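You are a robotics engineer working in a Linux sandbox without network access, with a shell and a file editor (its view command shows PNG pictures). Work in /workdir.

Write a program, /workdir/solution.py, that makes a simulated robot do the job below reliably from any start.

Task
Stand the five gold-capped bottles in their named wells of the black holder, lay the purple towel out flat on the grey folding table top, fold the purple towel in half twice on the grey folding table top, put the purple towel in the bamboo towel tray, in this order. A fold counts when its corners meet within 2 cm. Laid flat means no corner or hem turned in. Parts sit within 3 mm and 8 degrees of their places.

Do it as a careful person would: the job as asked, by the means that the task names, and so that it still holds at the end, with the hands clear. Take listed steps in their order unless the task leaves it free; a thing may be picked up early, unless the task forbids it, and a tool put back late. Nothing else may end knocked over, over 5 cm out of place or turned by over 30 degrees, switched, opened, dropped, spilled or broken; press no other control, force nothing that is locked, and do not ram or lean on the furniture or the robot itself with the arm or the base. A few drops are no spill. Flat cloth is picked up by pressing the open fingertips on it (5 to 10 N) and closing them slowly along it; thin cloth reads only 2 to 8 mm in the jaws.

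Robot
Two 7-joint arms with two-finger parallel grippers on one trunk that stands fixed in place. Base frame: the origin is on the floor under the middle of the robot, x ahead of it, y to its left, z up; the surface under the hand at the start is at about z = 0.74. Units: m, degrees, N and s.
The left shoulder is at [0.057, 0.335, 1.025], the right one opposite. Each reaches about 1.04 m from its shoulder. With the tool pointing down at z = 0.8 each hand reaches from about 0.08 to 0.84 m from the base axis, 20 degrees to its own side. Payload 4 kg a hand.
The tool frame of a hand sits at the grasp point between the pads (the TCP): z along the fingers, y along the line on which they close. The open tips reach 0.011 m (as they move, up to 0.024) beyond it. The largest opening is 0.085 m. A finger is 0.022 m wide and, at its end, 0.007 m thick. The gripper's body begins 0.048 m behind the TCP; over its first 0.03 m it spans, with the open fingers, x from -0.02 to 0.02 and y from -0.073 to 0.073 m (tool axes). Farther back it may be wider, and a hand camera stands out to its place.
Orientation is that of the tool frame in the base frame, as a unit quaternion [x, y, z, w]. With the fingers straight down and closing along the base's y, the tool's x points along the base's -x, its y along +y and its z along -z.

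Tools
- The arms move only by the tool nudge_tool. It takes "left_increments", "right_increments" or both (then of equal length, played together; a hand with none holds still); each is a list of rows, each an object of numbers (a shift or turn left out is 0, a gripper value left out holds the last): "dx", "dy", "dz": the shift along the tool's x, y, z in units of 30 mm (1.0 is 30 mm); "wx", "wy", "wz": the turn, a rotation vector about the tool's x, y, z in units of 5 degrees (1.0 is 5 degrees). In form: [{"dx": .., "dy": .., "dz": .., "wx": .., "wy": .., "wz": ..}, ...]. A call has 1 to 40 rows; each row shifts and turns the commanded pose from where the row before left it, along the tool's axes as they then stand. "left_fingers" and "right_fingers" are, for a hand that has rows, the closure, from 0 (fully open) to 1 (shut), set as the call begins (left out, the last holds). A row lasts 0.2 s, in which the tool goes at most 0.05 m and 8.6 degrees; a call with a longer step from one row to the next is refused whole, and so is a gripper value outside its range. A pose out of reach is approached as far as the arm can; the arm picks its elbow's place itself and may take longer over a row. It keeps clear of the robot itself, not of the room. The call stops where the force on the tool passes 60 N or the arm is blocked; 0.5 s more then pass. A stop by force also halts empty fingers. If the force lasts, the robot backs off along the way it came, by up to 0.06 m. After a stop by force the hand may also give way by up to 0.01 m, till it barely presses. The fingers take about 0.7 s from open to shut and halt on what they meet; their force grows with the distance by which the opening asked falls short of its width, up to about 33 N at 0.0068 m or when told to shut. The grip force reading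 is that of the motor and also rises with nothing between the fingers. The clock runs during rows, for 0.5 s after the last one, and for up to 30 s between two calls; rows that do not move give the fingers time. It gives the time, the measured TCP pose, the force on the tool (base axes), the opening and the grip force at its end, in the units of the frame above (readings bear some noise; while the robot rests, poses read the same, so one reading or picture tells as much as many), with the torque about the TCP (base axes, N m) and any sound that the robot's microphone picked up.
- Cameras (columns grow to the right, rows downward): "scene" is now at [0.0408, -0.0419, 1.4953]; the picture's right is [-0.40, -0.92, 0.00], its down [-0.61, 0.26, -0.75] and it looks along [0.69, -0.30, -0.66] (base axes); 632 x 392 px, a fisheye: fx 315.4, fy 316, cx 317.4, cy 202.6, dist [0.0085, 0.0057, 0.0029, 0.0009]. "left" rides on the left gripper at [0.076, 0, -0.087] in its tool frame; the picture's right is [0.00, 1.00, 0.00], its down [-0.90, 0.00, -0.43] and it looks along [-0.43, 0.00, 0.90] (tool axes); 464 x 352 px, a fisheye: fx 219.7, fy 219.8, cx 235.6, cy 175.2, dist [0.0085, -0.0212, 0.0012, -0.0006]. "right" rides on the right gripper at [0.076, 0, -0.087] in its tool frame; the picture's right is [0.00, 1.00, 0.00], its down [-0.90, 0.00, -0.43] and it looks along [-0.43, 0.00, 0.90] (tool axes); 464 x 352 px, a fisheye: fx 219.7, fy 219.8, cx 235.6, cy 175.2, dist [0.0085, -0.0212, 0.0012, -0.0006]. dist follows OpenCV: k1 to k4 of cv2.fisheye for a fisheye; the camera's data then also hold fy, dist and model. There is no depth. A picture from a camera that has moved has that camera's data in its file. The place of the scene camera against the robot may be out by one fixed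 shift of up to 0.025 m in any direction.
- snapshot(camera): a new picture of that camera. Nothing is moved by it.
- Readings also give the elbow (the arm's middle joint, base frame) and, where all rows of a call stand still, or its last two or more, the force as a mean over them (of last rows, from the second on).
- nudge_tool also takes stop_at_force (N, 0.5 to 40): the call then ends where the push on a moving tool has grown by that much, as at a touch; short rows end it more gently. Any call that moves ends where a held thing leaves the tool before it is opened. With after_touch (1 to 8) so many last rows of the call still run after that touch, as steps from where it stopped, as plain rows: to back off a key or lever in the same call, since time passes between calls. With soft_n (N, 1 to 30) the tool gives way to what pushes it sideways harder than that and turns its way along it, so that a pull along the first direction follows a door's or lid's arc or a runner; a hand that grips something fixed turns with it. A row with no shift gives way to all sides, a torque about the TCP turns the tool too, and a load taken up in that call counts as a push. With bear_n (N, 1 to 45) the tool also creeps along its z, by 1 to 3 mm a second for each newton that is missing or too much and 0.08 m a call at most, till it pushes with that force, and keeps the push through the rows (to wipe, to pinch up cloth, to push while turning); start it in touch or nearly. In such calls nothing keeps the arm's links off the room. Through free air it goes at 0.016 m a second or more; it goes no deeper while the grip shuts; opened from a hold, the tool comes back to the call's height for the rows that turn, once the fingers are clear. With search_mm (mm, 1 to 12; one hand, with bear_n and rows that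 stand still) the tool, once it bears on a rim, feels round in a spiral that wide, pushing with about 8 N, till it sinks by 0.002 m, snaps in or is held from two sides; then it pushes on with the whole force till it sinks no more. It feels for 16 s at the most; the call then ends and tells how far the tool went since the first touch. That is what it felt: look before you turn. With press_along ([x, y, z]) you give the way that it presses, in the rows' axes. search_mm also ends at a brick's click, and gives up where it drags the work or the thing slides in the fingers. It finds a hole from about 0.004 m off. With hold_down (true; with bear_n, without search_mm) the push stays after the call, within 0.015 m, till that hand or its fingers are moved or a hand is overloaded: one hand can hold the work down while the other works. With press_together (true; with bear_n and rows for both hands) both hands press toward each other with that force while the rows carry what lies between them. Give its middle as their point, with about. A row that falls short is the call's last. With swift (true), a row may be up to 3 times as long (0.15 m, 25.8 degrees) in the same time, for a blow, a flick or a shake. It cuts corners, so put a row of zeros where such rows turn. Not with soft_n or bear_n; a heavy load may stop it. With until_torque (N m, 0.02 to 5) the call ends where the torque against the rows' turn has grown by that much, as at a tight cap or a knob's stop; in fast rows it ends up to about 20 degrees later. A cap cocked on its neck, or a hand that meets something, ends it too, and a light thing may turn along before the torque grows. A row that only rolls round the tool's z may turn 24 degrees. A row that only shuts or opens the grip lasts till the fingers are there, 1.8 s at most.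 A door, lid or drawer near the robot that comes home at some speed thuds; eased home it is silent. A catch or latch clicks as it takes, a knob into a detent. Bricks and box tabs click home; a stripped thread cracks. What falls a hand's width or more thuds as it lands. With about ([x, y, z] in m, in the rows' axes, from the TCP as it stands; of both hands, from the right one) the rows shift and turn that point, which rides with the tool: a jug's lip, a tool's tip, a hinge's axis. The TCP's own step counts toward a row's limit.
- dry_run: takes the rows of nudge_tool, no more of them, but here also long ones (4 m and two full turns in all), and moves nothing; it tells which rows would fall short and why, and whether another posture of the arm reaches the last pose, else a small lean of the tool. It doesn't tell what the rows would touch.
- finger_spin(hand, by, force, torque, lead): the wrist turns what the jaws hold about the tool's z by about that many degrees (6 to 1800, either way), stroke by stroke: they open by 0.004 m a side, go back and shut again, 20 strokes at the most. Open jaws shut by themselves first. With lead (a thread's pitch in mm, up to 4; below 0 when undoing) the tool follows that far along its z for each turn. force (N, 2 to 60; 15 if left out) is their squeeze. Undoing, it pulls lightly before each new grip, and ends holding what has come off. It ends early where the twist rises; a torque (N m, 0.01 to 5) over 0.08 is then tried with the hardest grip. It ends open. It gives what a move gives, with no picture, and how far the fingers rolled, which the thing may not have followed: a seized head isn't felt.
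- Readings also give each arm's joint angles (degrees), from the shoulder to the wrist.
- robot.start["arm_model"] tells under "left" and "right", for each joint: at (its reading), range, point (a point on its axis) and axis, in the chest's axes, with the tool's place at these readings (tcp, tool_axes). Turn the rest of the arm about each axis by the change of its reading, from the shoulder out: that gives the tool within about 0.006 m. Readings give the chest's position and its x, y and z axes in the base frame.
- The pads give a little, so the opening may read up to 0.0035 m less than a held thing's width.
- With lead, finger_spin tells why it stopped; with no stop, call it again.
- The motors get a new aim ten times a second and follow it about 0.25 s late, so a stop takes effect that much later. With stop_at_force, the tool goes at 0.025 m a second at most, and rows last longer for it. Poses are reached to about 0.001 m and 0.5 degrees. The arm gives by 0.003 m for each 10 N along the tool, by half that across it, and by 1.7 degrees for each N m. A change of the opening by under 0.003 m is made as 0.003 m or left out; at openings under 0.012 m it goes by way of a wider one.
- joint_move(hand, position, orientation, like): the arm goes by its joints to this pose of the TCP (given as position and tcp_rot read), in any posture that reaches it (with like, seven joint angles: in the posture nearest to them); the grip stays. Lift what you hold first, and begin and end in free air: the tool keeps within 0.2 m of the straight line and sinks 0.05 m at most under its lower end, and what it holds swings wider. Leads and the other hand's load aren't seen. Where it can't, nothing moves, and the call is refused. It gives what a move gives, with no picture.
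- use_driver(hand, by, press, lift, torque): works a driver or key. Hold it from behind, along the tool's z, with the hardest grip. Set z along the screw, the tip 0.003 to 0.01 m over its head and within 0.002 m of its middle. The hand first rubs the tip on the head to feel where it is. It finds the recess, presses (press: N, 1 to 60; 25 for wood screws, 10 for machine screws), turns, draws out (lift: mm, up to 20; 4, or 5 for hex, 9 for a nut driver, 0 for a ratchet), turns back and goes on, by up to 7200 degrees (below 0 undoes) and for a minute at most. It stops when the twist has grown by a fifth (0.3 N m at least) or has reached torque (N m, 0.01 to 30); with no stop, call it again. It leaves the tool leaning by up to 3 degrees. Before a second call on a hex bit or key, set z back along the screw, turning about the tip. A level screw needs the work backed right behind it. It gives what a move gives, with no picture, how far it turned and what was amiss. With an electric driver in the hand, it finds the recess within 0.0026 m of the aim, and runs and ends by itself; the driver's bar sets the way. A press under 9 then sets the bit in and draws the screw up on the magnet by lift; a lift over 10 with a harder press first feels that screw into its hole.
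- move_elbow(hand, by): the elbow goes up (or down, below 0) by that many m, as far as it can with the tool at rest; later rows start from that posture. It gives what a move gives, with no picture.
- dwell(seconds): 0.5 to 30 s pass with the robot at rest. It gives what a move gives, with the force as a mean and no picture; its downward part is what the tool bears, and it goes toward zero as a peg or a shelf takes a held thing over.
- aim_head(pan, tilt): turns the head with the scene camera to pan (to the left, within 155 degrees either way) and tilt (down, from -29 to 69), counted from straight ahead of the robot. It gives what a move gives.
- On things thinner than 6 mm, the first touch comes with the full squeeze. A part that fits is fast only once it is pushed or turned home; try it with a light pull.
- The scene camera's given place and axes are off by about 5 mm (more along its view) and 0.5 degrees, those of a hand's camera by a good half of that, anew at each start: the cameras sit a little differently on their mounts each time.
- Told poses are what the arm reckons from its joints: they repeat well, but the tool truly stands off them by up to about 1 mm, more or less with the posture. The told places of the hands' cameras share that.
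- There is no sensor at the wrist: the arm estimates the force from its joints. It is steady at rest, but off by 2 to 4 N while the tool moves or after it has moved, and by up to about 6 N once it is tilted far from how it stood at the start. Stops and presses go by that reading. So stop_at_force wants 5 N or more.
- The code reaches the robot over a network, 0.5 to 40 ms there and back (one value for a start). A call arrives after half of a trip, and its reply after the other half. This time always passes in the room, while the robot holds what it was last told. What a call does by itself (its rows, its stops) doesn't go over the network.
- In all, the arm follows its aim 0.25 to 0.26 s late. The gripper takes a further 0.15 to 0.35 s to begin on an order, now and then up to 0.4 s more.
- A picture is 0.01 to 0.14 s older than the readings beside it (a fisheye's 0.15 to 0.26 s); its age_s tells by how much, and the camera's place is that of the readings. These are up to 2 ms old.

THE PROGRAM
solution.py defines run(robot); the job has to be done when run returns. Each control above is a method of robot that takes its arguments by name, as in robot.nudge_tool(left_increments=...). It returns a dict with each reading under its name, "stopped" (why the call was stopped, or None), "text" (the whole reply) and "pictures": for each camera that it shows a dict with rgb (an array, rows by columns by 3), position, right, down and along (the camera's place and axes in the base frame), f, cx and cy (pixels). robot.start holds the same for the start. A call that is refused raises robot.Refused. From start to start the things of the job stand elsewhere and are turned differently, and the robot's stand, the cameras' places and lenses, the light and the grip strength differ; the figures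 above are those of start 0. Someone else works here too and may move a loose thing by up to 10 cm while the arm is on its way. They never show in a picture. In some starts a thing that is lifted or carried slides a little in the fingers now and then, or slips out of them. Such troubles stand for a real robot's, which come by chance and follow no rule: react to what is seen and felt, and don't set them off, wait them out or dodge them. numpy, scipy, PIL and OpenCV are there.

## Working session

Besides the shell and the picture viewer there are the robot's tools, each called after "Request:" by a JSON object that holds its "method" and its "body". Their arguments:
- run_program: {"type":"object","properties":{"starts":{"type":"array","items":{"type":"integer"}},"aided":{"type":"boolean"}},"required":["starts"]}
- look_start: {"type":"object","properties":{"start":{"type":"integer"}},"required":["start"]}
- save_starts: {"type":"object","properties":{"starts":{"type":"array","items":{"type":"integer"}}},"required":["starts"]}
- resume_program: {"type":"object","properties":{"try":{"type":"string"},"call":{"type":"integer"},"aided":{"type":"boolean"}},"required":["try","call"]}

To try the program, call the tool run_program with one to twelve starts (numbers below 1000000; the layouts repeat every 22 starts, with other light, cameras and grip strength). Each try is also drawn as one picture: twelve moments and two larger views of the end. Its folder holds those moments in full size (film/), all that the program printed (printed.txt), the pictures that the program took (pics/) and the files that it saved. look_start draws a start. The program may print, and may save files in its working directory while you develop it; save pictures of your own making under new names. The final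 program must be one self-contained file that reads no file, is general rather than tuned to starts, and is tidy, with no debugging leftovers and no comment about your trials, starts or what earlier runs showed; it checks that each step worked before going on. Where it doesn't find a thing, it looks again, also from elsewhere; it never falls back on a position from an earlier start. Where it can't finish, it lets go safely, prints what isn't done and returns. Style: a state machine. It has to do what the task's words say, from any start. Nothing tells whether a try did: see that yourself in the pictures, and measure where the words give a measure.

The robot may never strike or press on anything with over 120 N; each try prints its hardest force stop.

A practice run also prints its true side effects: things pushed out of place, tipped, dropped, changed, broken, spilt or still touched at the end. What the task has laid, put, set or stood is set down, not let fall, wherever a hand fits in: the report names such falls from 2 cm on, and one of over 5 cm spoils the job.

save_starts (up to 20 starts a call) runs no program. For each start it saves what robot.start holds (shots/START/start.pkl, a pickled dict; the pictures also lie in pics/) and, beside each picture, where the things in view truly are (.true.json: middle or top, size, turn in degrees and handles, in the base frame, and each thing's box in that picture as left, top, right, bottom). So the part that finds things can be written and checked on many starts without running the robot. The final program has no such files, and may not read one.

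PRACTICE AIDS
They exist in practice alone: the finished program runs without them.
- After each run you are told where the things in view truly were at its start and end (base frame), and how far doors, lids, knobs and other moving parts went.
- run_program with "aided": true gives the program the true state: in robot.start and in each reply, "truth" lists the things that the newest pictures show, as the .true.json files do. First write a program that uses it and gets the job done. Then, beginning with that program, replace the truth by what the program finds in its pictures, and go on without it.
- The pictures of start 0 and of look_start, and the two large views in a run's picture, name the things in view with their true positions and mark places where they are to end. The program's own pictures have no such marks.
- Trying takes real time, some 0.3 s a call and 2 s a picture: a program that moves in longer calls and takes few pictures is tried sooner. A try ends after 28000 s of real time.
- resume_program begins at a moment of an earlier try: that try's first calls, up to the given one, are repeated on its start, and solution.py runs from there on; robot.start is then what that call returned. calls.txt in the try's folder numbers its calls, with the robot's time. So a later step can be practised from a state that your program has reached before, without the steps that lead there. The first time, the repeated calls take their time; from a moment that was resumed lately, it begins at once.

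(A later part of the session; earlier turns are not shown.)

```bash
cd /workdir && cat src/d_towel.py src/e_plans.py
```

```text
# ---------------------------------------------------------------------------------------------
# Measuring the towel
# ---------------------------------------------------------------------------------------------

def fitted_line(points):
    """A point of the best line, its direction from the first point to the last, and the misfit."""
    middle = points.mean(0)
    along, across = np.linalg.svd(points - middle, full_matrices=False)[2]
    along = along * np.sign(along @ (points[-1] - points[0]))
    return middle, along, np.std((points - middle) @ across)


class Corner:
    """A point of the outline. doubt is low where it looks like a corner of the towel itself."""

    def __init__(self, ring):
        (a, ahead, bend_a), (b, back, bend_b) = fitted_line(ring[3:21]), fitted_line(ring[-3:-21:-1])
        self.sides = np.array([ahead, back])
        self.angle = (heading(back) - heading(ahead)) % 360
        self.inward = heading(ahead) + self.angle / 2
        meeting = a + ahead * np.linalg.lstsq(np.stack([ahead, -back], 1), b - a, rcond=None)[0][0]
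        self.bluntness = norm(ring - meeting).min()
        self.point = meeting if self.bluntness < 0.005 else ring[0]
        self.doubt = (abs(self.angle - 90) / 12 + max(self.bluntness - 0.0015, 0) / 0.003
                      + (bend_a + bend_b) / 0.002)

    def aims_at(self, other):
        """The angle between the way to another corner and the nearer one of the two sides."""
        return abs(wrap(heading(self.sides) - heading(other.point - self.point))).min()


class Outline:
    """The towel's outline: a counter-clockwise ring of points, 2 mm apart."""

    def __init__(self, ring, whole):
        self.ring, self.whole = ring, whole
        self.cover = cv2.contourArea(np.float32(ring)) / TOWEL_SIDE ** 2
        centre, size, yaw = cv2.minAreaRect(np.float32(ring * 1000))
        self.box = Box(np.array(centre) / 1000, yaw, np.array(size) / 1000)
        angles = (heading(np.roll(ring, 12, 0) - ring) - heading(np.roll(ring, -12, 0) - ring)) % 360
        peaks = (angles == ndimage.minimum_filter1d(angles, 21, mode="wrap")) & (angles < 140)
        self.corners = [Corner(np.roll(ring, -index, 0)) for index in np.flatnonzero(peaks)]

    def flat_corners(self):
        """The four corners if the towel lies flat with nothing turned in, else None."""
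        points = np.array([corner.point for corner in self.corners])
        if len(points) != 4 or max(corner.doubt for corner in self.corners) > 2.0:
            return None
        sides = norm(points - np.roll(points, 1, 0))
        return points if abs(sides - TOWEL_SIDE).max() < 0.01 and self.cover > 0.97 else None

    def side(self, way):
        """The middle part of the side that faces this way."""
        out, along = turned(self.ring - self.box.centre, -way).T
        points = np.flatnonzero((out > 0) & (abs(along) < 0.36 * np.ptp(along)))
        return self.ring[points[np.argsort(along[points])]]

    def frame(self):
        """The box that is square to the far side and runs through the middles of all sides."""
        yaw = heading(fitted_line(self.side(wrap(self.box.yaw, 90)))[1]) - 90
        far, left, near, right = (np.median((self.side(way) - self.box.centre) @ direction(way))
                                  for way in yaw + np.arange(0, 360, 90))
        return Box(self.box.centre + turned((far - near, left - right), yaw) / 2, yaw,
                   (far + near, left + right))

    def hems(self):
        """Ordered pairs of corners that may be the ends of one hem, each with its doubt."""
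        for a, b in itertools.permutations(self.corners, 2):
            length = norm(a.point - b.point)
            if 0.19 < length < TOWEL_SIDE + 0.025:
                across = (self.ring - a.point) @ direction(heading(b.point - a.point) + 90)
                beyond = min(across.max(), -across.min())
                yield a, b, (min(a.doubt, 5) + min(b.doubt, 5) + abs(length - TOWEL_SIDE) / 0.04
                             + (a.aims_at(b) + b.aims_at(a)) / 30 + (beyond / 0.035) ** 2)


def find_towel(view, table, z=TOWEL_Z, cell=0.001):
    """The outline of the largest purple area over the table, or None."""
    grid = Grid(table.centre, table.size + 0.2, cell)
    purple = view.sample(view.likeness(PURPLE, 32) * (view.brightness > -1.6), grid.points, z)
    mask = cv2.GaussianBlur(purple.clip(0, 1), (0, 0), 0.001 / cell) > 0.5
    contours = cv2.findContours(np.uint8(mask), cv2.RETR_EXTERNAL, cv2.CHAIN_APPROX_NONE)[0]
    contour = max(contours, key=cv2.contourArea, default=None)
    if contour is None or cv2.contourArea(contour) * cell ** 2 < 0.004:
        return None
    ring = ndimage.gaussian_filter1d(grid.place(contour[:, 0, ::-1]), 1.0, axis=0, mode="wrap")
    if cv2.contourArea(np.float32(ring), oriented=True) < 0:
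        ring = ring[::-1]
    arc = np.cumsum(norm(ring - np.roll(ring, 1, 0)))
    even = np.linspace(0, arc[-1], int(arc[-1] / 0.002), endpoint=False)
    ring = np.stack([np.interp(even, arc, axis, period=arc[-1]) for axis in ring.T], 1)
    hidden = ndimage.maximum_filter(view.hidden(), 5, mode="constant", cval=True)
    return Outline(ring, whole=not view.sample(hidden, ring[None], z).max() > 0.5)
# ---------------------------------------------------------------------------------------------
# Planning the pinches
# ---------------------------------------------------------------------------------------------

Pinch = collections.namedtuple("Pinch", "opening inset tilt thickness")
LOOSE_PINCH = Pinch(0.052, 0.02, 4.0, 0.004)
CORNER_PINCH = Pinch(0.042, 0.015, 4.0, 0.004)
EDGE_PINCH = Pinch(0.032, 0.012, 10.0, 0.01)
STACK_PINCH = Pinch(0.07, 0.03, 8.0, 0.014)
SIDE_LEANS = sorted(range(-33, 34, 3), key=abs)


class Grip:
    """A pinch astride the towel's rim, the outer finger on the table and a little lower.

    The inner finger stays where it presses on the cloth, so the closed tips stand at held.
    """

    def __init__(self, pinch, point, inward, yaw, side_lean):
        self.pinch, self.point, self.inward, self.yaw = pinch, point, inward, yaw
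        self.travel = (pinch.opening - pinch.thickness) / 2 * direction(inward)
        middle = point + pinch.inset * direction(inward)
        self.held = middle + self.travel
        self.outer_finger = middle - (pinch.opening / 2 + 0.004) * direction(inward)
        self.side_lean = side_lean
        rise = np.sin(np.radians([abs(side_lean), pinch.tilt])) @ (0.011, pinch.opening / 2 + 0.004)
        self.pose = self.carrying(middle, TABLE_Z + rise, yaw, pinch.tilt, pinch.opening)

    def carrying(self, xy, z, yaw, tilt=0.0, opening=0.0):
        """The pose that has the pinched cloth at xy, z, with the same lean to the side."""
        lean = self.side_lean * direction(yaw) + tilt * direction(self.inward + yaw - self.yaw)
        aside = 0.008 * np.tanh(self.side_lean / 10) * direction(yaw)
        return tip_pose(xy + aside, z, yaw, lean, opening)

    def fits(self, hand):
        return not (strain(hand, self.pose) or strain(hand, shifted(self.pose, self.travel)))


def corner_grips(hand, corner, clearance):
    """The ways to pinch a corner with the fingers clear of other things, each with its cost."""
    for skew in (0, -14, 14, -28, 28, -50, 50):
        inward = corner.inward + skew
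        for yaw in usable_yaws(hand, inward + 90, 180):
            grips = (Grip(LOOSE_PINCH, corner.point, inward, yaw, lean) for lean in SIDE_LEANS)
            grip = next((grip for grip in grips if grip.fits(hand)), None)
            if grip and clearance(np.array([grip.outer_finger, grip.held])).min() > 0.022:
                yield (grip.side_lean / 28) ** 2 + (skew / 20) ** 2, grip


def hem_grips(corners, clearance):
    """The best grip of each hand on the ends of a hem, and its yaw once the hem is held square."""
    swing = wrap(90 - heading(corners[LEFT].point - corners[RIGHT].point))
    total, grips = (swing / 90) ** 2, {}
    for hand, corner in corners.items():
        options = []
        for cost, grip in corner_grips(hand, corner, clearance):
            slant = SIDE[hand] * wrap(grip.inward + swing)
            square = -45 if abs(slant) < 90 else -45 + 180 * np.sign(slant)
            yaw = grip.yaw + swing + SIDE[hand] * (square - slant)
            if abs(yaw - SIDE[hand] * YAW_MIDDLE) <= YAW_SPAN:
                options.append((cost, len(options), grip, yaw))
        if not options or abs(swing) > 115:
            return np.inf, None
        cost, _, *grips[hand] = min(options)
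        total += cost
    return total, grips


def plan_fold(hand, pinch, point, inward, goal, goal_height, turn, goal_tilt=0.0):
    """The grip and the arc of a fold, leaned to the side as far as the arm needs all the way."""
    phases = np.linspace(0, np.pi, 9)[1:]
    yaws = [yaw for yaw in usable_yaws(hand, inward + 90, 180)
            if abs(yaw + turn - SIDE[hand] * YAW_MIDDLE) <= YAW_SPAN]
    for lean, yaw in itertools.product(SIDE_LEANS, sorted(yaws, key=abs, reverse=True)):
        grip, arc = Grip(pinch, point, inward, yaw, lean), []
        for phase, part in zip(phases, (1 - np.cos(phases)) / 2):
            height = 0.01 + (goal_height - 0.01) * part + 0.11 * np.sin(phase)
            arc.append(grip.carrying(grip.held + (goal - grip.held) * part, TABLE_Z + height,
                                     yaw + turn * part, pinch.tilt + (goal_tilt - pinch.tilt) * part))
        if grip.fits(hand) and not any(strain(hand, pose) for pose in arc):
            return grip, arc
    return None


def plan_transfer(hand, pinch, point, inward, length, tray):
    """The grip on the folded towel, the way up and over the tray, and the way down into it."""
    ways = wrap(tray.yaw + np.arange(0, 360, 90) + 45 * round(inward / 45 % 2) - inward)
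    turn = ways[np.argmin(abs(ways))]
    yaws = sorted(usable_yaws(hand, inward + 90, 180), key=lambda yaw: abs(abs(yaw) - YAW_MIDDLE))
    for lean, yaw in itertools.product(SIDE_LEANS, yaws):
        grip = Grip(pinch, point, inward, yaw, lean)
        hanging = length - norm(grip.held - point)
        end = tray.centre + (length / 2 - hanging) * direction(inward + turn)
        rise = [(hanging * 0.7 * (1 - np.cos(phase)), hanging * np.sin(phase))
                for phase in np.radians([30, 60, 90])] + [(hanging * 0.7, hanging + 0.085)]
        up = [grip.carrying(grip.held + gone * direction(inward), TABLE_Z + 0.015 + height, yaw, pinch.tilt)
              for gone, height in rise]
        down = [grip.carrying(end + gone * direction(inward + turn), TRAY_FLOOR_Z + 0.02 + height,
                              yaw + turn, pinch.tilt) for gone, height in rise[::-1] + [(0, 0)]]
        if grip.fits(hand) and not any(strain(hand, pose) for pose in down[1:]):
            return grip, up + down[:1], down[1:], inward + turn
    return None
```

```bash
cd /workdir && cat src/m_job.py
```

```text
# ---------------------------------------------------------------------------------------------
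# The job
# ---------------------------------------------------------------------------------------------

CLEAR_Z = 0.88          # a TCP this high passes over everything on the table
GRASP_HEIGHT = 0.049    # of the TCP over the foot of a standing bottle
BOTTLE_OPENING = 0.046
HEM_SPAN = 0.276        # between the fingertips, with a hem held taut
FIRST_FOLD_GOAL = {LEFT: (-0.031, -0.008), RIGHT: (-0.036, 0.03)}
MAX_VISITS = 30


def swept(waypoints):
    return np.concatenate([np.linspace(a, b, 30) for a, b in zip(waypoints, waypoints[1:])])


class Job:
    """The states. Each one returns the next, or None at the end."""

    def __init__(self, robot):
        self.robot = robot
        self.arms = Arms(robot)
        self.mount = np.zeros(6)
        self.table = self.tray = self.holder = self.wells = None
        self.wanted, self.bottles, self.bottle_name = [], {}, None
        self.undone = ["bottles in their wells", "towel laid flat", "first fold", "second fold",
                       "towel in the tray"]
        self.work_spot = self.work_room = self.room = None
        self.view = self.towel = self.towel_centre = self.plan = None
        self.idle_spreads, self.last_cover = 0, None
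        self.chance = np.random.default_rng(0)
        self.resume = self.survey
        self.setbacks = collections.Counter()

    def run(self, state):
        visits = collections.Counter()
        while state and visits[state] < MAX_VISITS:
            visits[state] += 1
            try:
                state = state()
            except (Setback, self.robot.Refused) as trouble:
                print(f"{state.__name__}: {trouble}")
                state = self.recover
        self.finish()

    def done(self, step):
        if step in self.undone:
            self.undone.remove(step)

    # --- Looking -----------------------------------------------------------------------------

    def park(self, hands):
        """Take the hands aside, out of the way of the cameras and of each other."""
        sides = {LEFT: self.arms.pose[LEFT][1] + 0.05, RIGHT: -0.64}
        if self.table:
            sides = {LEFT: self.table.centre[1] + 0.6, RIGHT: min(self.table.centre[1] - 0.45, -0.64)}
        aside = {hand: pose_at((0.36, sides[hand]), 1.02, SIDE[hand] * YAW_MIDDLE) for hand in hands}
        if any(norm((aside[hand] - self.arms.pose[hand])[:3]) > 0.02 for hand in hands):
            self.arms.travel(aside, CLEAR_Z + 0.05)

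    def scene(self):
        view = View(self.robot.snapshot(camera="scene")["pictures"]["scene"])
        return view.balance(self.table) if self.table else view

    def picture(self, hand=LEFT):
        picture = self.robot.snapshot(camera=hand)["pictures"][hand]
        return View(picture, self.mount * (hand == LEFT)).balance(self.table)

    def look_from(self, xy, height, yaw, opening=FULL_OPENING):
        self.arms.travel({LEFT: viewpoint(xy, height, yaw)}, CLEAR_Z, opening=opening, rest=2)
        return self.picture()

    def locate_holder(self, view):
        """Measure the holder in this view, where it was or anywhere else."""
        holder, _ = fit_holder([view], self.holder, self.mount)
        if holder is None or read_labels(view, holder) != self.wells:
            guess = find_holder(view, self.table)
            holder = guess and fit_holder([view], guess, self.mount)[0]
        if holder is None or read_labels(view, holder) != self.wells:
            return False
        self.holder = holder
        return True

    # --- Getting ready -----------------------------------------------------------------------

    def survey(self):
        self.park(HANDS)
        for pan, tilt in ((-15, 52), (-30, 58), (0, 48), (-40, 50), (15, 55)):
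            self.robot.aim_head(pan=pan, tilt=tilt)
            view = self.scene()
            self.table = find_table(view)
            if self.table:
                view.balance(self.table)
                self.tray, self.holder = find_tray(view, self.table), find_holder(view, self.table)
                if self.tray and self.holder:
                    self.overview = view
                    return self.calibrate
        print("The table with the tray and the holder is not to be seen.")
        return None

    def calibrate(self):
        """Find the holder and the error of the camera's mount from views of unlike direction."""
        views = [self.look_from(self.holder.centre, 0.36, 180)]
        holder = find_holder(views[0], self.table)
        if holder is None:
            raise Setback("the holder is not where it was seen")
        for along, yaw in ((0.09, 180), (-0.09, 180), (-0.03, 90), (0.0, 10)):
            views.append(self.look_from(holder.place((0, along)), 0.21, yaw))
        holder, mount = fit_holder(views, holder, self.mount, calibrate=True)
        self.wells = holder and read_labels(place_camera(views[-1], mount), holder)
        if not self.wells:
            raise Setback("the views of the holder do not agree")
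        self.holder, self.mount = holder, mount
        self.table = fit_table([place_camera(view, mount) for view in views], self.table)
        return self.check_wells

    # --- Bottles -----------------------------------------------------------------------------

    def check_wells(self):
        self.resume, self.bottle_name = self.check_wells, None
        for height in (0.22, 0.42, 0.22):
            view = self.look_from(self.holder.place((-0.04, 0)), height, 180)
            expected = self.holder.centre
            if self.locate_holder(view) and height < 0.3 and norm(self.holder.centre - expected) < 0.03:
                break
        else:
            return self.survey
        finder = BottleFinder(view, self.table, self.holder)
        self.wanted = []
        for name, index in self.wells.items():
            place = Bottle(well_centre(self.holder, index), self.holder.yaw, WELL_FLOOR_Z)
            bottle = finder.near(name, place)
            if bottle is None or norm(bottle.centre - place.centre) > 0.005:
                self.wanted.append(name)
        if self.wanted:
            return self.find_bottles
        self.done("bottles in their wells")
        return self.find_work_spot

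    def find_bottles(self):
        """Look down on the table, where they were last and all round, till all are found."""
        spots = [self.holder.place((-0.17, 0.07))]
        spots += [self.bottles[name].centre for name in self.wanted if name in self.bottles]
        spots += [self.holder.place(local) for local in
                  ((-0.27, 0.07), (0.0, 0.0), (-0.15, -0.15), (0.15, 0.05), (0.05, -0.2))]
        found, visited = {}, []
        while spots and len(found) < len(self.wanted):
            spot = spots.pop(0)
            if any(norm(spot - earlier) < 0.06 for earlier in visited):
                continue
            visited.append(spot)
            finder = BottleFinder(self.look_from(spot, 0.33, 100), self.table, self.holder)
            for name in set(self.wanted) - set(found):
                bottle = finder.search(name)
                if bottle and norm(bottle.centre - spot) < (0.08 if bottle.lying else 0.18):
                    found[name] = bottle
                elif bottle:
                    spots.insert(0, bottle.centre)
        self.bottles = found
        if not found:
            print("Not found:", ", ".join(self.wanted), "bottle")
            return self.find_work_spot
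        self.bottle_name = min(found, key=lambda name: (
            self.setbacks[name] // 2, found[name].lying, self.in_the_way(name),
            self.holder.distance(found[name].centre)))
        return self.pick_up_fallen if found[self.bottle_name].lying else self.pick_bottle

    def route(self, name):
        """From a bottle to the front of its well and into it."""
        well = well_centre(self.holder, self.wells[name])
        return [self.bottles[name].centre, well - 0.05 * direction(self.holder.yaw), well]

    def gap_to_others(self, name, points):
        gaps = [other.distance(points).min() for key, other in self.bottles.items() if key != name]
        for key in set(self.wells) - set(self.wanted):
            gaps.append(norm(points - well_centre(self.holder, self.wells[key])).min())
        return min(gaps, default=1.0)

    def in_the_way(self, name):
        return self.gap_to_others(name, swept(self.route(name))) < 0.039

    def bottle_grasp(self, name, yaws, z):
        """Of the grasps at these yaws, the one with room for the fingers and the least lean."""
        bottle, options = self.bottles[name], []
        for yaw, lean in itertools.product(yaws, np.arange(-30, 31, 3)):
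            pose = pose_at(bottle.centre, z, yaw, direction(yaw) * lean)
            if not strain(LEFT, pose):
                jaws = swept([bottle.centre + 0.045 * side * direction(yaw + 90) for side in (1, -1)])
                room = min(self.gap_to_others(name, jaws), 0.04)
                liked = YAW_MIDDLE + 90 * (self.setbacks[name] % 2)
                options.append((abs(lean) + abs(yaw - liked) / 20 - 1000 * room, len(options), pose))
        if not options:
            raise Setback(f"the {name} bottle is out of reach")
        return min(options)[2]

    def hover_over_bottle(self, grasp_height, period):
        """Measure the chosen bottle from just above it, and give the pose for its grasp."""
        name = self.bottle_name
        bottle = self.bottles[name]
        z = bottle.foot_z + grasp_height
        grasp = self.bottle_grasp(name, usable_yaws(LEFT, bottle.yaw, period), z)
        hover = shifted(grasp, z=bottle.foot_z + 0.11 - z)
        self.arms.travel({LEFT: hover}, CLEAR_Z, opening=BOTTLE_OPENING, rest=2)
        bottle = BottleFinder(self.picture(), self.table, self.holder).near(name, bottle)
        if bottle is None:
            raise Setback(f"the {name} bottle is not where it was seen")
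        self.bottles[name] = bottle
        grasp = self.bottle_grasp(name, [grasp[3] + wrap(bottle.yaw - grasp[3], period)], z)
        self.arms.move({LEFT: shifted(grasp, z=hover[2] - z)})
        return grasp

    def close_on_bottle(self):
        self.arms.set_opening([LEFT], 0.0)
        if not self.holds_bottle():
            self.arms.set_opening([LEFT], BOTTLE_OPENING)
            raise Setback("the jaws did not close on the bottle's sides")

    def holds_bottle(self):
        return abs(self.arms.opening(LEFT) - BOTTLE_WIDTH) < 0.002

    def pick_bottle(self):
        grasp = self.hover_over_bottle(GRASP_HEIGHT, 90)
        if self.arms.move({LEFT: grasp}, step=0.01, stop_at_force=8):
            raise Setback("the fingers met something above the bottle")
        self.close_on_bottle()
        return self.insert_bottle

    def over_well(self, grasp, foot_z):
        """The pose that holds the grasped bottle square over its well, jaws across the row."""
        index = self.wells[self.bottle_name]
        yaws = usable_yaws(LEFT, self.holder.yaw + 90, 180)
        yaw = min(yaws, key=lambda option: abs(option - grasp[3]))
        return pose_at(well_centre(self.holder, index), foot_z + GRASP_HEIGHT, yaw,
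                       turned(grasp[4:], yaw - grasp[3]))

    def insert_bottle(self):
        name, arms = self.bottle_name, self.arms
        grasp = arms.pose[LEFT]
        low = self.bottles[name].foot_z == TABLE_Z and not self.in_the_way(name)
        foot_z = TABLE_Z + (BODY_HEIGHT + 0.007 if low else BOTTLE_HEIGHT + 0.018)
        above = self.over_well(grasp, foot_z)
        front = shifted(above, self.route(name)[1] - above[:2])
        arms.move({LEFT: shifted(grasp, z=above[2] - grasp[2])}, step=0.015)
        arms.move({LEFT: front}, step=0.025, lean_freely=True, rest=2)
        holder, _ = fit_holder([self.picture()], self.holder, self.mount)
        if holder is None or norm(holder.centre - self.holder.centre) > 0.004:
            if not self.locate_holder(self.look_from(self.holder.centre, 0.3, above[3], None)):
                raise Setback("the holder is not where it was seen")
            above = self.over_well(grasp, TABLE_Z + BOTTLE_HEIGHT + 0.018)
        arms.move({LEFT: above}, step=0.025)
        for offset in (0.0, 0.003, -0.003, 0.006, -0.006):
            aside = offset * direction(above[3])
            clear, entered, seated = (shifted(self.over_well(grasp, z), aside) for z in
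                                      (HOLDER_TOP_Z + 0.008, HOLDER_TOP_Z - 0.007, WELL_FLOOR_Z + 0.001))
            arms.move({LEFT: clear}, step=0.012)
            if not arms.move({LEFT: entered}, step=0.0025, stop_at_force=11):
                break
            arms.shift([LEFT], z=0.008)
        else:
            raise Setback(f"the {name} bottle did not go into its well")
        arms.move({LEFT: seated}, step=0.003, stop_at_force=14)
        arms.set_opening([LEFT], 0.04)
        arms.shift([LEFT], z=0.055, step=0.02)
        self.bottles[name] = Bottle(seated[:2], self.holder.yaw, WELL_FLOOR_Z)
        return self.check_wells

    def spare_spot(self):
        """A place on the table with room all round, within easy reach of the left hand."""
        grid, room = free_room(self.overview, self.table)
        towel = find_towel(self.overview, self.table, cell=0.003)
        for distance in (-self.table.distance(grid.points), towel.box.distance(grid.points) if towel else 1):
            room = np.minimum(room, distance)
        for name, bottle in self.bottles.items():
            if name != self.bottle_name:
                room = np.minimum(room, norm(grid.points - bottle.centre) - 0.04)
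        reach = norm(grid.points - SHOULDER[LEFT][:2])
        return grid.best(10 * np.minimum(room, 0.1) - abs(reach - 0.64) + 0.2 * grid.points[..., 0])

    def set_down(self, pose):
        """Lower what the left hand holds till it rests, let go and draw back."""
        self.arms.move({LEFT: shifted(pose, z=0.018)}, step=0.015)
        self.arms.move({LEFT: shifted(pose, z=-0.008)}, step=0.004, stop_at_force=6)
        self.arms.set_opening([LEFT], BOTTLE_OPENING)
        back = -0.06 * tool_axis(pose)
        self.arms.shift([LEFT], back[:2], back[2], step=0.02)

    def pick_up_fallen(self):
        """Lay a fallen bottle on the spare spot with its cap toward the robot."""
        bottle, spot = self.bottles[self.bottle_name], self.spare_spot()
        if norm(bottle.centre - spot) < 0.03 and abs(wrap(bottle.yaw - 195)) < 15:
            return self.stand_up_fallen
        turn = wrap(195 - bottle.yaw)
        grasp = self.hover_over_bottle(0.027, 180)
        self.arms.move({LEFT: shifted(grasp, z=0.035)}, step=0.015)
        self.arms.move({LEFT: grasp}, step=0.005, stop_at_force=6)
        self.close_on_bottle()
        yaw = min(usable_yaws(LEFT, grasp[3] + turn, 360), default=YAW_MIDDLE,
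                  key=lambda option: abs(option - grasp[3]))
        height = self.arms.pose[LEFT][2] - bottle.foot_z
        down = pose_at(spot, TABLE_Z + height, yaw, turned(grasp[4:], yaw - grasp[3]))
        self.arms.travel({LEFT: shifted(down, z=0.05)}, CLEAR_Z - 0.02, step=0.025)
        self.set_down(within_reach(LEFT, down))
        self.bottles[self.bottle_name] = Bottle(spot, 195, lying=True)
        return self.find_bottles

    def stand_up_fallen(self):
        """Take the bottle slantwise, swing the hand through a right angle and set it on its foot."""
        name, slant = self.bottle_name, 30.0
        view = self.look_from(self.bottles[name].centre, 0.2, 100)
        bottle = BottleFinder(view, self.table, self.holder).near(name, self.bottles[name])
        if bottle is None:
            raise Setback(f"the {name} bottle is not where it was seen")
        yaw = wrap(bottle.yaw - 180)
        grasp = pose_at(bottle.centre - 0.009 * direction(yaw), TABLE_Z + 0.029, yaw,
                        slant * direction(yaw))
        self.arms.travel({LEFT: shifted(grasp, z=0.05)}, CLEAR_Z, opening=BOTTLE_OPENING)
        self.arms.move({LEFT: grasp}, step=0.01, rest=1)
        self.close_on_bottle()
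        outward = heading(bottle.centre - SHOULDER[LEFT][:2])
        upright = pose_at(bottle.centre, TABLE_Z + BODY_HEIGHT / 2 + 0.009, outward + 180,
                          (90 - slant) * direction(outward))
        self.arms.move({LEFT: [shifted(grasp, z=0.04), shifted(upright, z=0.04)]}, step=0.02,
                       lean_freely=True)
        self.set_down(upright)
        return self.find_bottles
```

```bash
cd /workdir && cat src/n_towel.py src/z_end.py
```

```text
    # --- Handling cloth ----------------------------------------------------------------------

    def holds_cloth(self, hand):
        return 0.0012 < self.arms.opening(hand) < 0.024

    def pinch(self, grips):
        """Press the open fingertips on the cloth, close them along it and lift it a little."""
        arms = self.arms
        opening = max(grip.pinch.opening for grip in grips.values())
        arms.travel({hand: shifted(grip.pose, z=0.05) for hand, grip in grips.items()}, CLEAR_Z,
                    opening=opening)
        arms.move({hand: shifted(grip.pose, z=0.008) for hand, grip in grips.items()}, step=0.012)
        arms.shift(grips, rest=4, bear_n=7)
        strokes = int(np.ceil(opening / 0.026))
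        for left in reversed(range(strokes)):
            arms.move({hand: shifted(arms.pose[hand], grip.travel / strokes)
                       for hand, grip in grips.items()}, step=0.005, bear_n=7)
            arms.set_opening(grips, opening * left / strokes, rest=1 if left else 3, bear_n=7)
        arms.shift(grips, z=0.012, step=0.006, rest=1)
        if not all(map(self.holds_cloth, grips)):
            raise Setback("the fingers caught no cloth")

    def release(self, hands, opening=0.04):
        self.arms.set_opening(hands, opening)
        self.arms.shift(hands, z=0.08, step=0.02, lean_freely=True)

    def lower_cloth(self, hands):
        """Bring what the hands still hold down on the work spot, and let go of it."""
        paths = {}
        for hand in hands:
            pose = self.arms.pose[hand]
            over = pose_at(self.work_spot + (0.0, SIDE[hand] * 0.12 * (len(hands) - 1)), pose[2], pose[3])
            paths[hand] = [over, shifted(over, z=TABLE_Z + 0.055 - over[2])]
        if max(self.arms.pose[hand][2] for hand in hands) > TABLE_Z + 0.07:
            self.arms.move(paths, step=0.03, lean_freely=True)
        self.release(hands)

    def measure_towel(self, height=0.48, z=TOWEL_Z):
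        """Look down on the towel, and again from elsewhere till all of it shows."""
        self.park([RIGHT])
        spots = [self.towel_centre, self.work_spot, self.tray.centre, self.table.place((0.0, -0.3))]
        self.towel = None
        for attempt in range(5):
            self.view = self.look_from(spots[0], height + 0.02 * attempt, 180)
            self.towel = find_towel(self.view, self.table, z)
            if self.towel is None:
                spots.append(spots.pop(0))
            elif self.towel.whole and norm(self.towel.box.centre - spots[0]) < height / 6:
                break
            else:
                spots[0] = self.towel.box.centre
        if self.towel is None:
            raise Setback("the towel is not to be seen")
        self.towel_centre = self.towel.box.centre

    def clearance(self, points):
        """How far points on the table are from its edge and from any thing but the towel."""
        grid, room = self.room
        return np.min([grid.read(room, points), self.tray.distance(points),
                       self.holder.distance(points) - 0.04, 0.015 - self.table.distance(points)], 0)

    # --- Laying the towel flat ---------------------------------------------------------------

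    def find_work_spot(self):
        """Choose the free place for the flat towel that the hands reach best."""
        self.resume = self.find_work_spot
        self.park(HANDS)
        view = self.scene()
        self.tray = find_tray(view, self.table) or self.tray
        towel = find_towel(view, self.table, cell=0.003)
        grid, room = free_room(view, self.table)
        score = 3 * room.clip(0, 0.21) + room.clip(0, 0.26) - 0.1 * abs(grid.points[..., 0] - 0.53)
        score -= 5 * (self.table.distance(grid.points) + 0.205).clip(0)
        for hand in HANDS:
            near, far = (norm(grid.points + np.array([way, SIDE[hand]]) * TOWEL_SIDE / 2
                              - SHOULDER[hand][:2]) for way in (-1, 1))
            score -= 0.5 * (far - 0.77).clip(0) + 2 * (far - 0.82).clip(0) + 3 * (0.31 - near).clip(0)
        self.work_spot = grid.best(score)
        self.work_room = grid.read(room, self.work_spot[None])[0]
        self.towel_centre = towel.box.centre if towel else self.work_spot
        return self.look_at_towel

    def look_at_towel(self):
        self.resume = self.look_at_towel
        self.measure_towel()
        self.room = free_room(self.view, self.table)
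        tray = find_tray(self.view, self.table) or self.tray
        moved, self.tray = norm(tray.centre - self.tray.centre) > 0.035, tray
        if moved:
            return self.find_work_spot
        corners = self.towel.flat_corners()
        if corners is not None:
            self.done("towel laid flat")
            self.plan = self.plan_first_fold(corners)
            if self.plan:
                return self.fold_once
        idle = self.last_cover is not None and self.towel.cover < min(self.last_cover + 0.04, 0.93)
        self.idle_spreads = self.idle_spreads + 1 if idle else 0
        self.plan = self.plan_spread() if self.idle_spreads < 2 else None
        self.last_cover = self.towel.cover if self.plan else None
        return self.spread if self.plan else self.shake_out

    def plan_spread(self):
        """The grips on the likeliest hem that both hands can take at once, or None."""
        options = []
        for left, right, doubt in self.towel.hems():
            cost, grips = hem_grips({LEFT: left, RIGHT: right}, self.clearance)
            just_laid = self.last_cover and max(left.point[0], right.point[0]) < self.work_spot[0] - 0.1
            if doubt < 13 and grips:
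                options.append((doubt + cost + self.chance.random() + 4 * bool(just_laid), grips))
        for _, grips in sorted(options, key=lambda option: option[0]):
            paths = {hand: [within_reach(hand, shifted(grip.pose, z=0.15)), grip.pose]
                     for hand, (grip, _) in grips.items()}
            if self.arms.can_follow(paths):
                return grips
        return None

    def shake_out(self):
        """Hang the towel from one corner and draw it out along the table."""
        end = self.work_spot + (0.0, min(0.17, self.work_room - 0.1))
        start = end - (0.0, 0.44)
        options = []
        for hand, corner in itertools.product(HANDS, self.towel.corners):
            hanging = within_reach(hand, pose_at(start, TABLE_Z + 0.48, 0.0))
            for cost, grip in corner_grips(hand, corner, self.clearance):
                trailing = wrap(grip.yaw - 90 - grip.inward - SIDE[hand] * YAW_MIDDLE)
                cost += corner.doubt + (norm(hanging[4:]) / 30) ** 2 + (abs(trailing) > 90)
                yaw = SIDE[hand] * YAW_MIDDLE + np.clip(trailing, -90, 90)
                options.append((cost + self.chance.random(), hand, grip, yaw))
        if not options:
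            raise Setback("no corner of the towel is within reach")
        _, hand, grip, yaw = min(options, key=lambda option: option[0])
        self.park(set(HANDS) - {hand})
        self.pinch({hand: grip})
        self.arms.move({hand: [pose_at(grip.held, TABLE_Z + 0.3, grip.yaw),
                               pose_at((grip.held + start) / 2, TABLE_Z + 0.49, (grip.yaw + yaw) / 2),
                               pose_at(start, TABLE_Z + 0.49, yaw)]},
                       step=0.03, lean_freely=True, rest=5)
        self.arms.move({hand: [pose_at(start + (0.0, 0.05), TABLE_Z + 0.43, yaw),
                               pose_at(end, TABLE_Z + 0.04, yaw)]}, step=0.02, lean_freely=True)
        self.release([hand])
        self.towel_centre = (start + end) / 2
        return self.look_at_towel

    def spread(self):
        """Hang the towel from both ends of a hem and lay it down, drawing it toward the robot."""
        arms = self.arms

        def held(ahead, height, apart):
            return {hand: pose_at(self.work_spot + (ahead, SIDE[hand] * apart / 2), TABLE_Z + height, yaw)
                    for hand, (_, yaw) in self.plan.items()}

        def through(*stations):
            return {hand: [station[hand] for station in stations] for hand in HANDS}

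        def apart():
            return norm(tip_of(arms.pose[LEFT]) - tip_of(arms.pose[RIGHT]))

        self.pinch({hand: grip for hand, (grip, _) in self.plan.items()})
        slack = min(apart() - 0.015, HEM_SPAN - 0.015)
        lifted = {hand: shifted(arms.pose[hand], z=0.12) for hand in HANDS}
        arms.move(through(lifted, held(0.22, 0.36, slack)), step=0.03, lean_freely=True)
        arms.move(held(0.22, 0.36, HEM_SPAN), step=0.003, lean_freely=True, stop_at_force=7)
        span = min(apart(), HEM_SPAN)
        arms.move(held(0.22, 0.36, span), lean_freely=True, rest=3)
        arms.move(through(held(0.2, 0.32, span), held(0.08, 0.25, span), held(-0.08, 0.07, span),
                          held(-0.128, V['release'], span)), step=0.02, lean_freely=True)
        arms.set_opening(HANDS, 0.04)
        arms.move({hand: [shifted(arms.pose[hand], (-0.02, SIDE[hand] * 0.02), height) for height in V['comb']]
                   for hand in HANDS}, step=0.015, lean_freely=True)
        self.towel_centre = self.work_spot
        return self.look_at_towel

    # --- Folding -----------------------------------------------------------------------------

    def plan_first_fold(self, corners):
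        """The grips and arcs that take the near corners to the far ones, or None if there are none."""
        ahead = wrap(self.towel.box.yaw, 90)
        local = Box(corners.mean(0), ahead, 0).local(corners)
        plan = {}
        for hand in HANDS:
            side = SIDE[hand]
            near, far = (corners[np.argmax(local @ (way, side))] for way in (-1, 1))
            goal = far + turned(FIRST_FOLD_GOAL[hand], ahead)
            plan[hand] = plan_fold(hand, CORNER_PINCH, near, ahead - side * 45, goal, 0.02, side * 90)
        fits = abs(ahead) < 15 and all(plan.values()) and self.clearance(corners).min() > 0.03
        return plan if fits else None

    def fold_once(self):
        ahead = wrap(self.towel.box.yaw, 90)
        self.last_cover = None
        self.pinch({hand: grip for hand, (grip, _) in self.plan.items()})
        self.arms.move({hand: arc for hand, (_, arc) in self.plan.items()}, step=0.02, rest=2)
        self.arms.set_opening(HANDS, 0.04)
        self.arms.move({hand: shifted(self.arms.pose[hand], turned((0.03, SIDE[hand] * 0.015), ahead), 0.04)
                        for hand in HANDS}, step=0.015, lean_freely=True)
        self.towel_centre = self.towel_centre + TOWEL_SIDE / 4 * direction(ahead)
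        return self.check_first_fold

    def check_first_fold(self):
        self.measure_towel(0.36, TOWEL_Z + 0.005)
        box = self.towel.frame()
        if not (0.14 < box.size[0] < 0.185 and 0.3 < box.size[1] < 0.345):
            return self.look_at_towel
        self.done("first fold")
        return self.fold_twice

    def fold_twice(self):
        box = self.towel.frame()
        pinch = V['pinch2']
        point = box.place(box.size * (0.5, -0.5) - (V['from_far'], 0.0))
        depth = pinch.inset + (pinch.opening - pinch.thickness) / 2
        goal = point + turned((V['dx'], TOWEL_SIDE - depth + V['dy']), box.yaw)
        for tilt in V['tilts']:
            plan = plan_fold(RIGHT, pinch, point, box.yaw + 90, goal, V['h'], 0, tilt)
            if plan:
                break
        if not plan:
            raise Setback("the folded towel is out of reach")
        self.park([LEFT])
        self.pinch({RIGHT: plan[0]})
        self.arms.move({RIGHT: plan[1]}, step=0.02, rest=2)
        self.arms.set_opening([RIGHT], V['open'])
        self.arms.shift([RIGHT], V['comb2'][0] * direction(box.yaw + 90), V['comb2'][1], step=0.008, lean_freely=True)
        self.towel_centre = box.place((0.0, TOWEL_SIDE / 4))
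        return self.check_second_fold

    def check_second_fold(self):
        self.measure_towel(0.3, TOWEL_Z + 0.01)
        if not (0.14 < self.towel.box.size.min() and self.towel.box.size.max() < 0.2):
            return self.look_at_towel
        self.done("second fold")
        return self.stow

    # --- Into the tray -----------------------------------------------------------------------

    def stow(self):
        """Lift the towel by an edge and lay it in the tray."""
        box = self.towel.frame()
        hand, way, pinch = V['carry']
        reach = norm(box.size) / 2 if way % 90 else box.size[way // 90 % 2] / 2
        plan = plan_transfer(hand, pinch, box.place(reach * direction(way)), box.yaw + way + 180, 2 * reach, self.tray)
        if not plan:
            raise Setback("the folded towel is out of reach")
        grip, over, down, inward = plan
        self.park(set(HANDS) - {hand})
        self.pinch({hand: grip})
        self.arms.move({hand: over}, step=0.02, lean_freely=True, rest=3)
        self.scene()
        self.arms.move({hand: down}, step=0.01, rest=2)
        self.arms.set_opening([hand], 0.05)
        self.arms.shift([hand], -0.01 * direction(inward), 0.06, step=0.01, lean_freely=True)
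        self.towel_centre = self.tray.centre
        return self.check_tray

    def check_tray(self):
        self.measure_towel(0.3, TRAY_FLOOR_Z + 0.013)
        self.done("towel in the tray")
        return None
    # --- Trouble and the end -----------------------------------------------------------------

    def let_go(self):
        """Put down whatever the hands hold, and lift them clear."""
        arms = self.arms
        arms.shift([LEFT], rest=1)
        pose = arms.pose[LEFT]
        if self.bottle_name:
            self.setbacks[self.bottle_name] += 1
            self.bottles[self.bottle_name] = Bottle(pose[:2], 0.0)
        if self.bottle_name and self.holds_bottle():
            down = within_reach(LEFT, pose_at(self.spare_spot(), TABLE_Z + GRASP_HEIGHT, *pose[3:4], pose[4:]))
            arms.travel({LEFT: shifted(down, z=0.05)}, CLEAR_Z + 0.01, step=0.025)
            self.set_down(down)
            self.bottles[self.bottle_name] = Bottle(down[:2], 0.0)
        self.bottle_name = None
        holding = [hand for hand in HANDS if self.holds_cloth(hand)]
        if holding:
            self.lower_cloth(holding)
        arms.set_opening(HANDS, BOTTLE_OPENING)
        for hand in HANDS:
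            if arms.pose[hand][2] < CLEAR_Z:
                arms.move({hand: shifted(arms.pose[hand], z=CLEAR_Z - arms.pose[hand][2])},
                          step=0.02, lean_freely=True)

    def recover(self):
        self.let_go()
        return self.resume

    def finish(self):
        try:
            self.let_go()
            self.park(HANDS)
        except (Setback, self.robot.Refused) as trouble:
            print("Could not take the hands aside:", trouble)
        print("Not done: " + "; ".join(self.undone) if self.undone else "The job is done.")


def run(robot):
    job = Job(robot)
    job.run(job.survey)
```

```bash
cd /workdir && tail -40 runs/028_start243/log.txt | cut -c1-400; ls runs/028_start243 runs/028_start243/film | head -50; cat runs/028_start243/calls.txt | tail -20 | cut -c1-250
```

```text
{'release': 0.032, 'comb': [0.0, 0.06], 'pinch2': [0.045, 0.019, 8, 0.008], 'from_far': 0.07, 'dx': 0.005, 'dy': -0.003, 'tilts': [0], 'h': 0.035, 'open': 0.03, 'comb2': [0.06, 0.012], 'carry': ['right', 0, [0.07, 0.03, 8, 0.014]]}
[0 t=0 real=0] > survey 
[3 t=6 real=11] > calibrate 
[13 t=22 real=41] > check_wells 
[13 t=22 real=41] > find_work_spot 
   spot [0.5195, -0.2745] 0.26 table [0.522, -0.222]
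[15 t=28 real=49] > look_at_towel 
[16] STOP stopped in row 15 (left hand): the arm was blocked; the commanded pose is now the measured one []
PRINT look_at_towel: stopped in row 15 (left hand): the arm was blocked; the commanded pose is now the measured one
[16 t=35 real=58] > recover 
[18 t=38 real=61] > look_at_towel 
[19] STOP None ['left hand out of reach, approached as far as the arm can: row 2 (row 2: joint 1 at its end (1 is at the shoulder); short by 0.035 m and 3.0 degrees)']
PRINT look_at_towel: a pose was out of reach
[19 t=39 real=63] > recover 
[21 t=41 real=66] > look_at_towel 
[22] STOP None ['left hand out of reach, approached as far as the arm can: row 2 (row 2: joint 1 at its end (1 is at the shoulder); short by 0.035 m and 3.0 degrees)']
PRINT look_at_towel: a pose was out of reach
[22 t=43 real=68] > recover 
[24 t=45 real=70] > look_at_towel 
[25] STOP None ['left hand out of reach, approached as far as the arm can: row 2 (row 2: joint 1 at its end (1 is at the shoulder); short by 0.035 m and 3.0 degrees)']
PRINT look_at_towel: a pose was out of reach
[25 t=46 real=72] > recover 
[27 t=49 real=75] > look_at_towel 
[28] STOP None ['left hand out of reach, approached as far as the arm can: row 2 (row 2: joint 1 at its end (1 is at the shoulder); short by 0.035 m and 3.0 degrees)']
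PRINT look_at_towel: a pose was out of reach
[28 t=50 real=76] > recover 
[30 t=52 real=78] > finish 
PRINT Not done: bottles in their wells; towel laid flat; first fold; second fold; towel in the tray
runs/028_start243:
calls.txt
film
film.png
log.txt
p003_survey_scene.pkl
p005_calibrate_left.pkl
p007_calibrate_left.pkl
p009_calibrate_left.pkl
p011_calibrate_left.pkl
p013_calibrate_left.pkl
p015_find_work_spot_scene.pkl
pics
printed.txt
program.py
solution.py

runs/028_start243/film:
00_0s.png
01_6s.png
02_6s.png
03_13s.png
04_19s.png
05_27s.png
06_28s.png
07_35s.png
08_41s.png
09_47s.png
10_52s.png
11_57s.png
14 27.5 s nudge_tool
15 27.5 s snapshot
16 35.3 s nudge_tool
17 36.2 s nudge_tool
18 37.6 s nudge_tool
19 39.1 s nudge_tool
20 40.0 s nudge_tool
21 41.3 s nudge_tool
22 42.8 s nudge_tool
23 43.7 s nudge_tool
24 45.0 s nudge_tool
25 46.5 s nudge_tool
26 47.5 s nudge_tool
27 48.6 s nudge_tool
28 50.1 s nudge_tool
29 51.0 s nudge_tool
30 52.3 s nudge_tool
31 53.2 s nudge_tool
32 54.0 s nudge_tool
33 57.0 s nudge_tool
```

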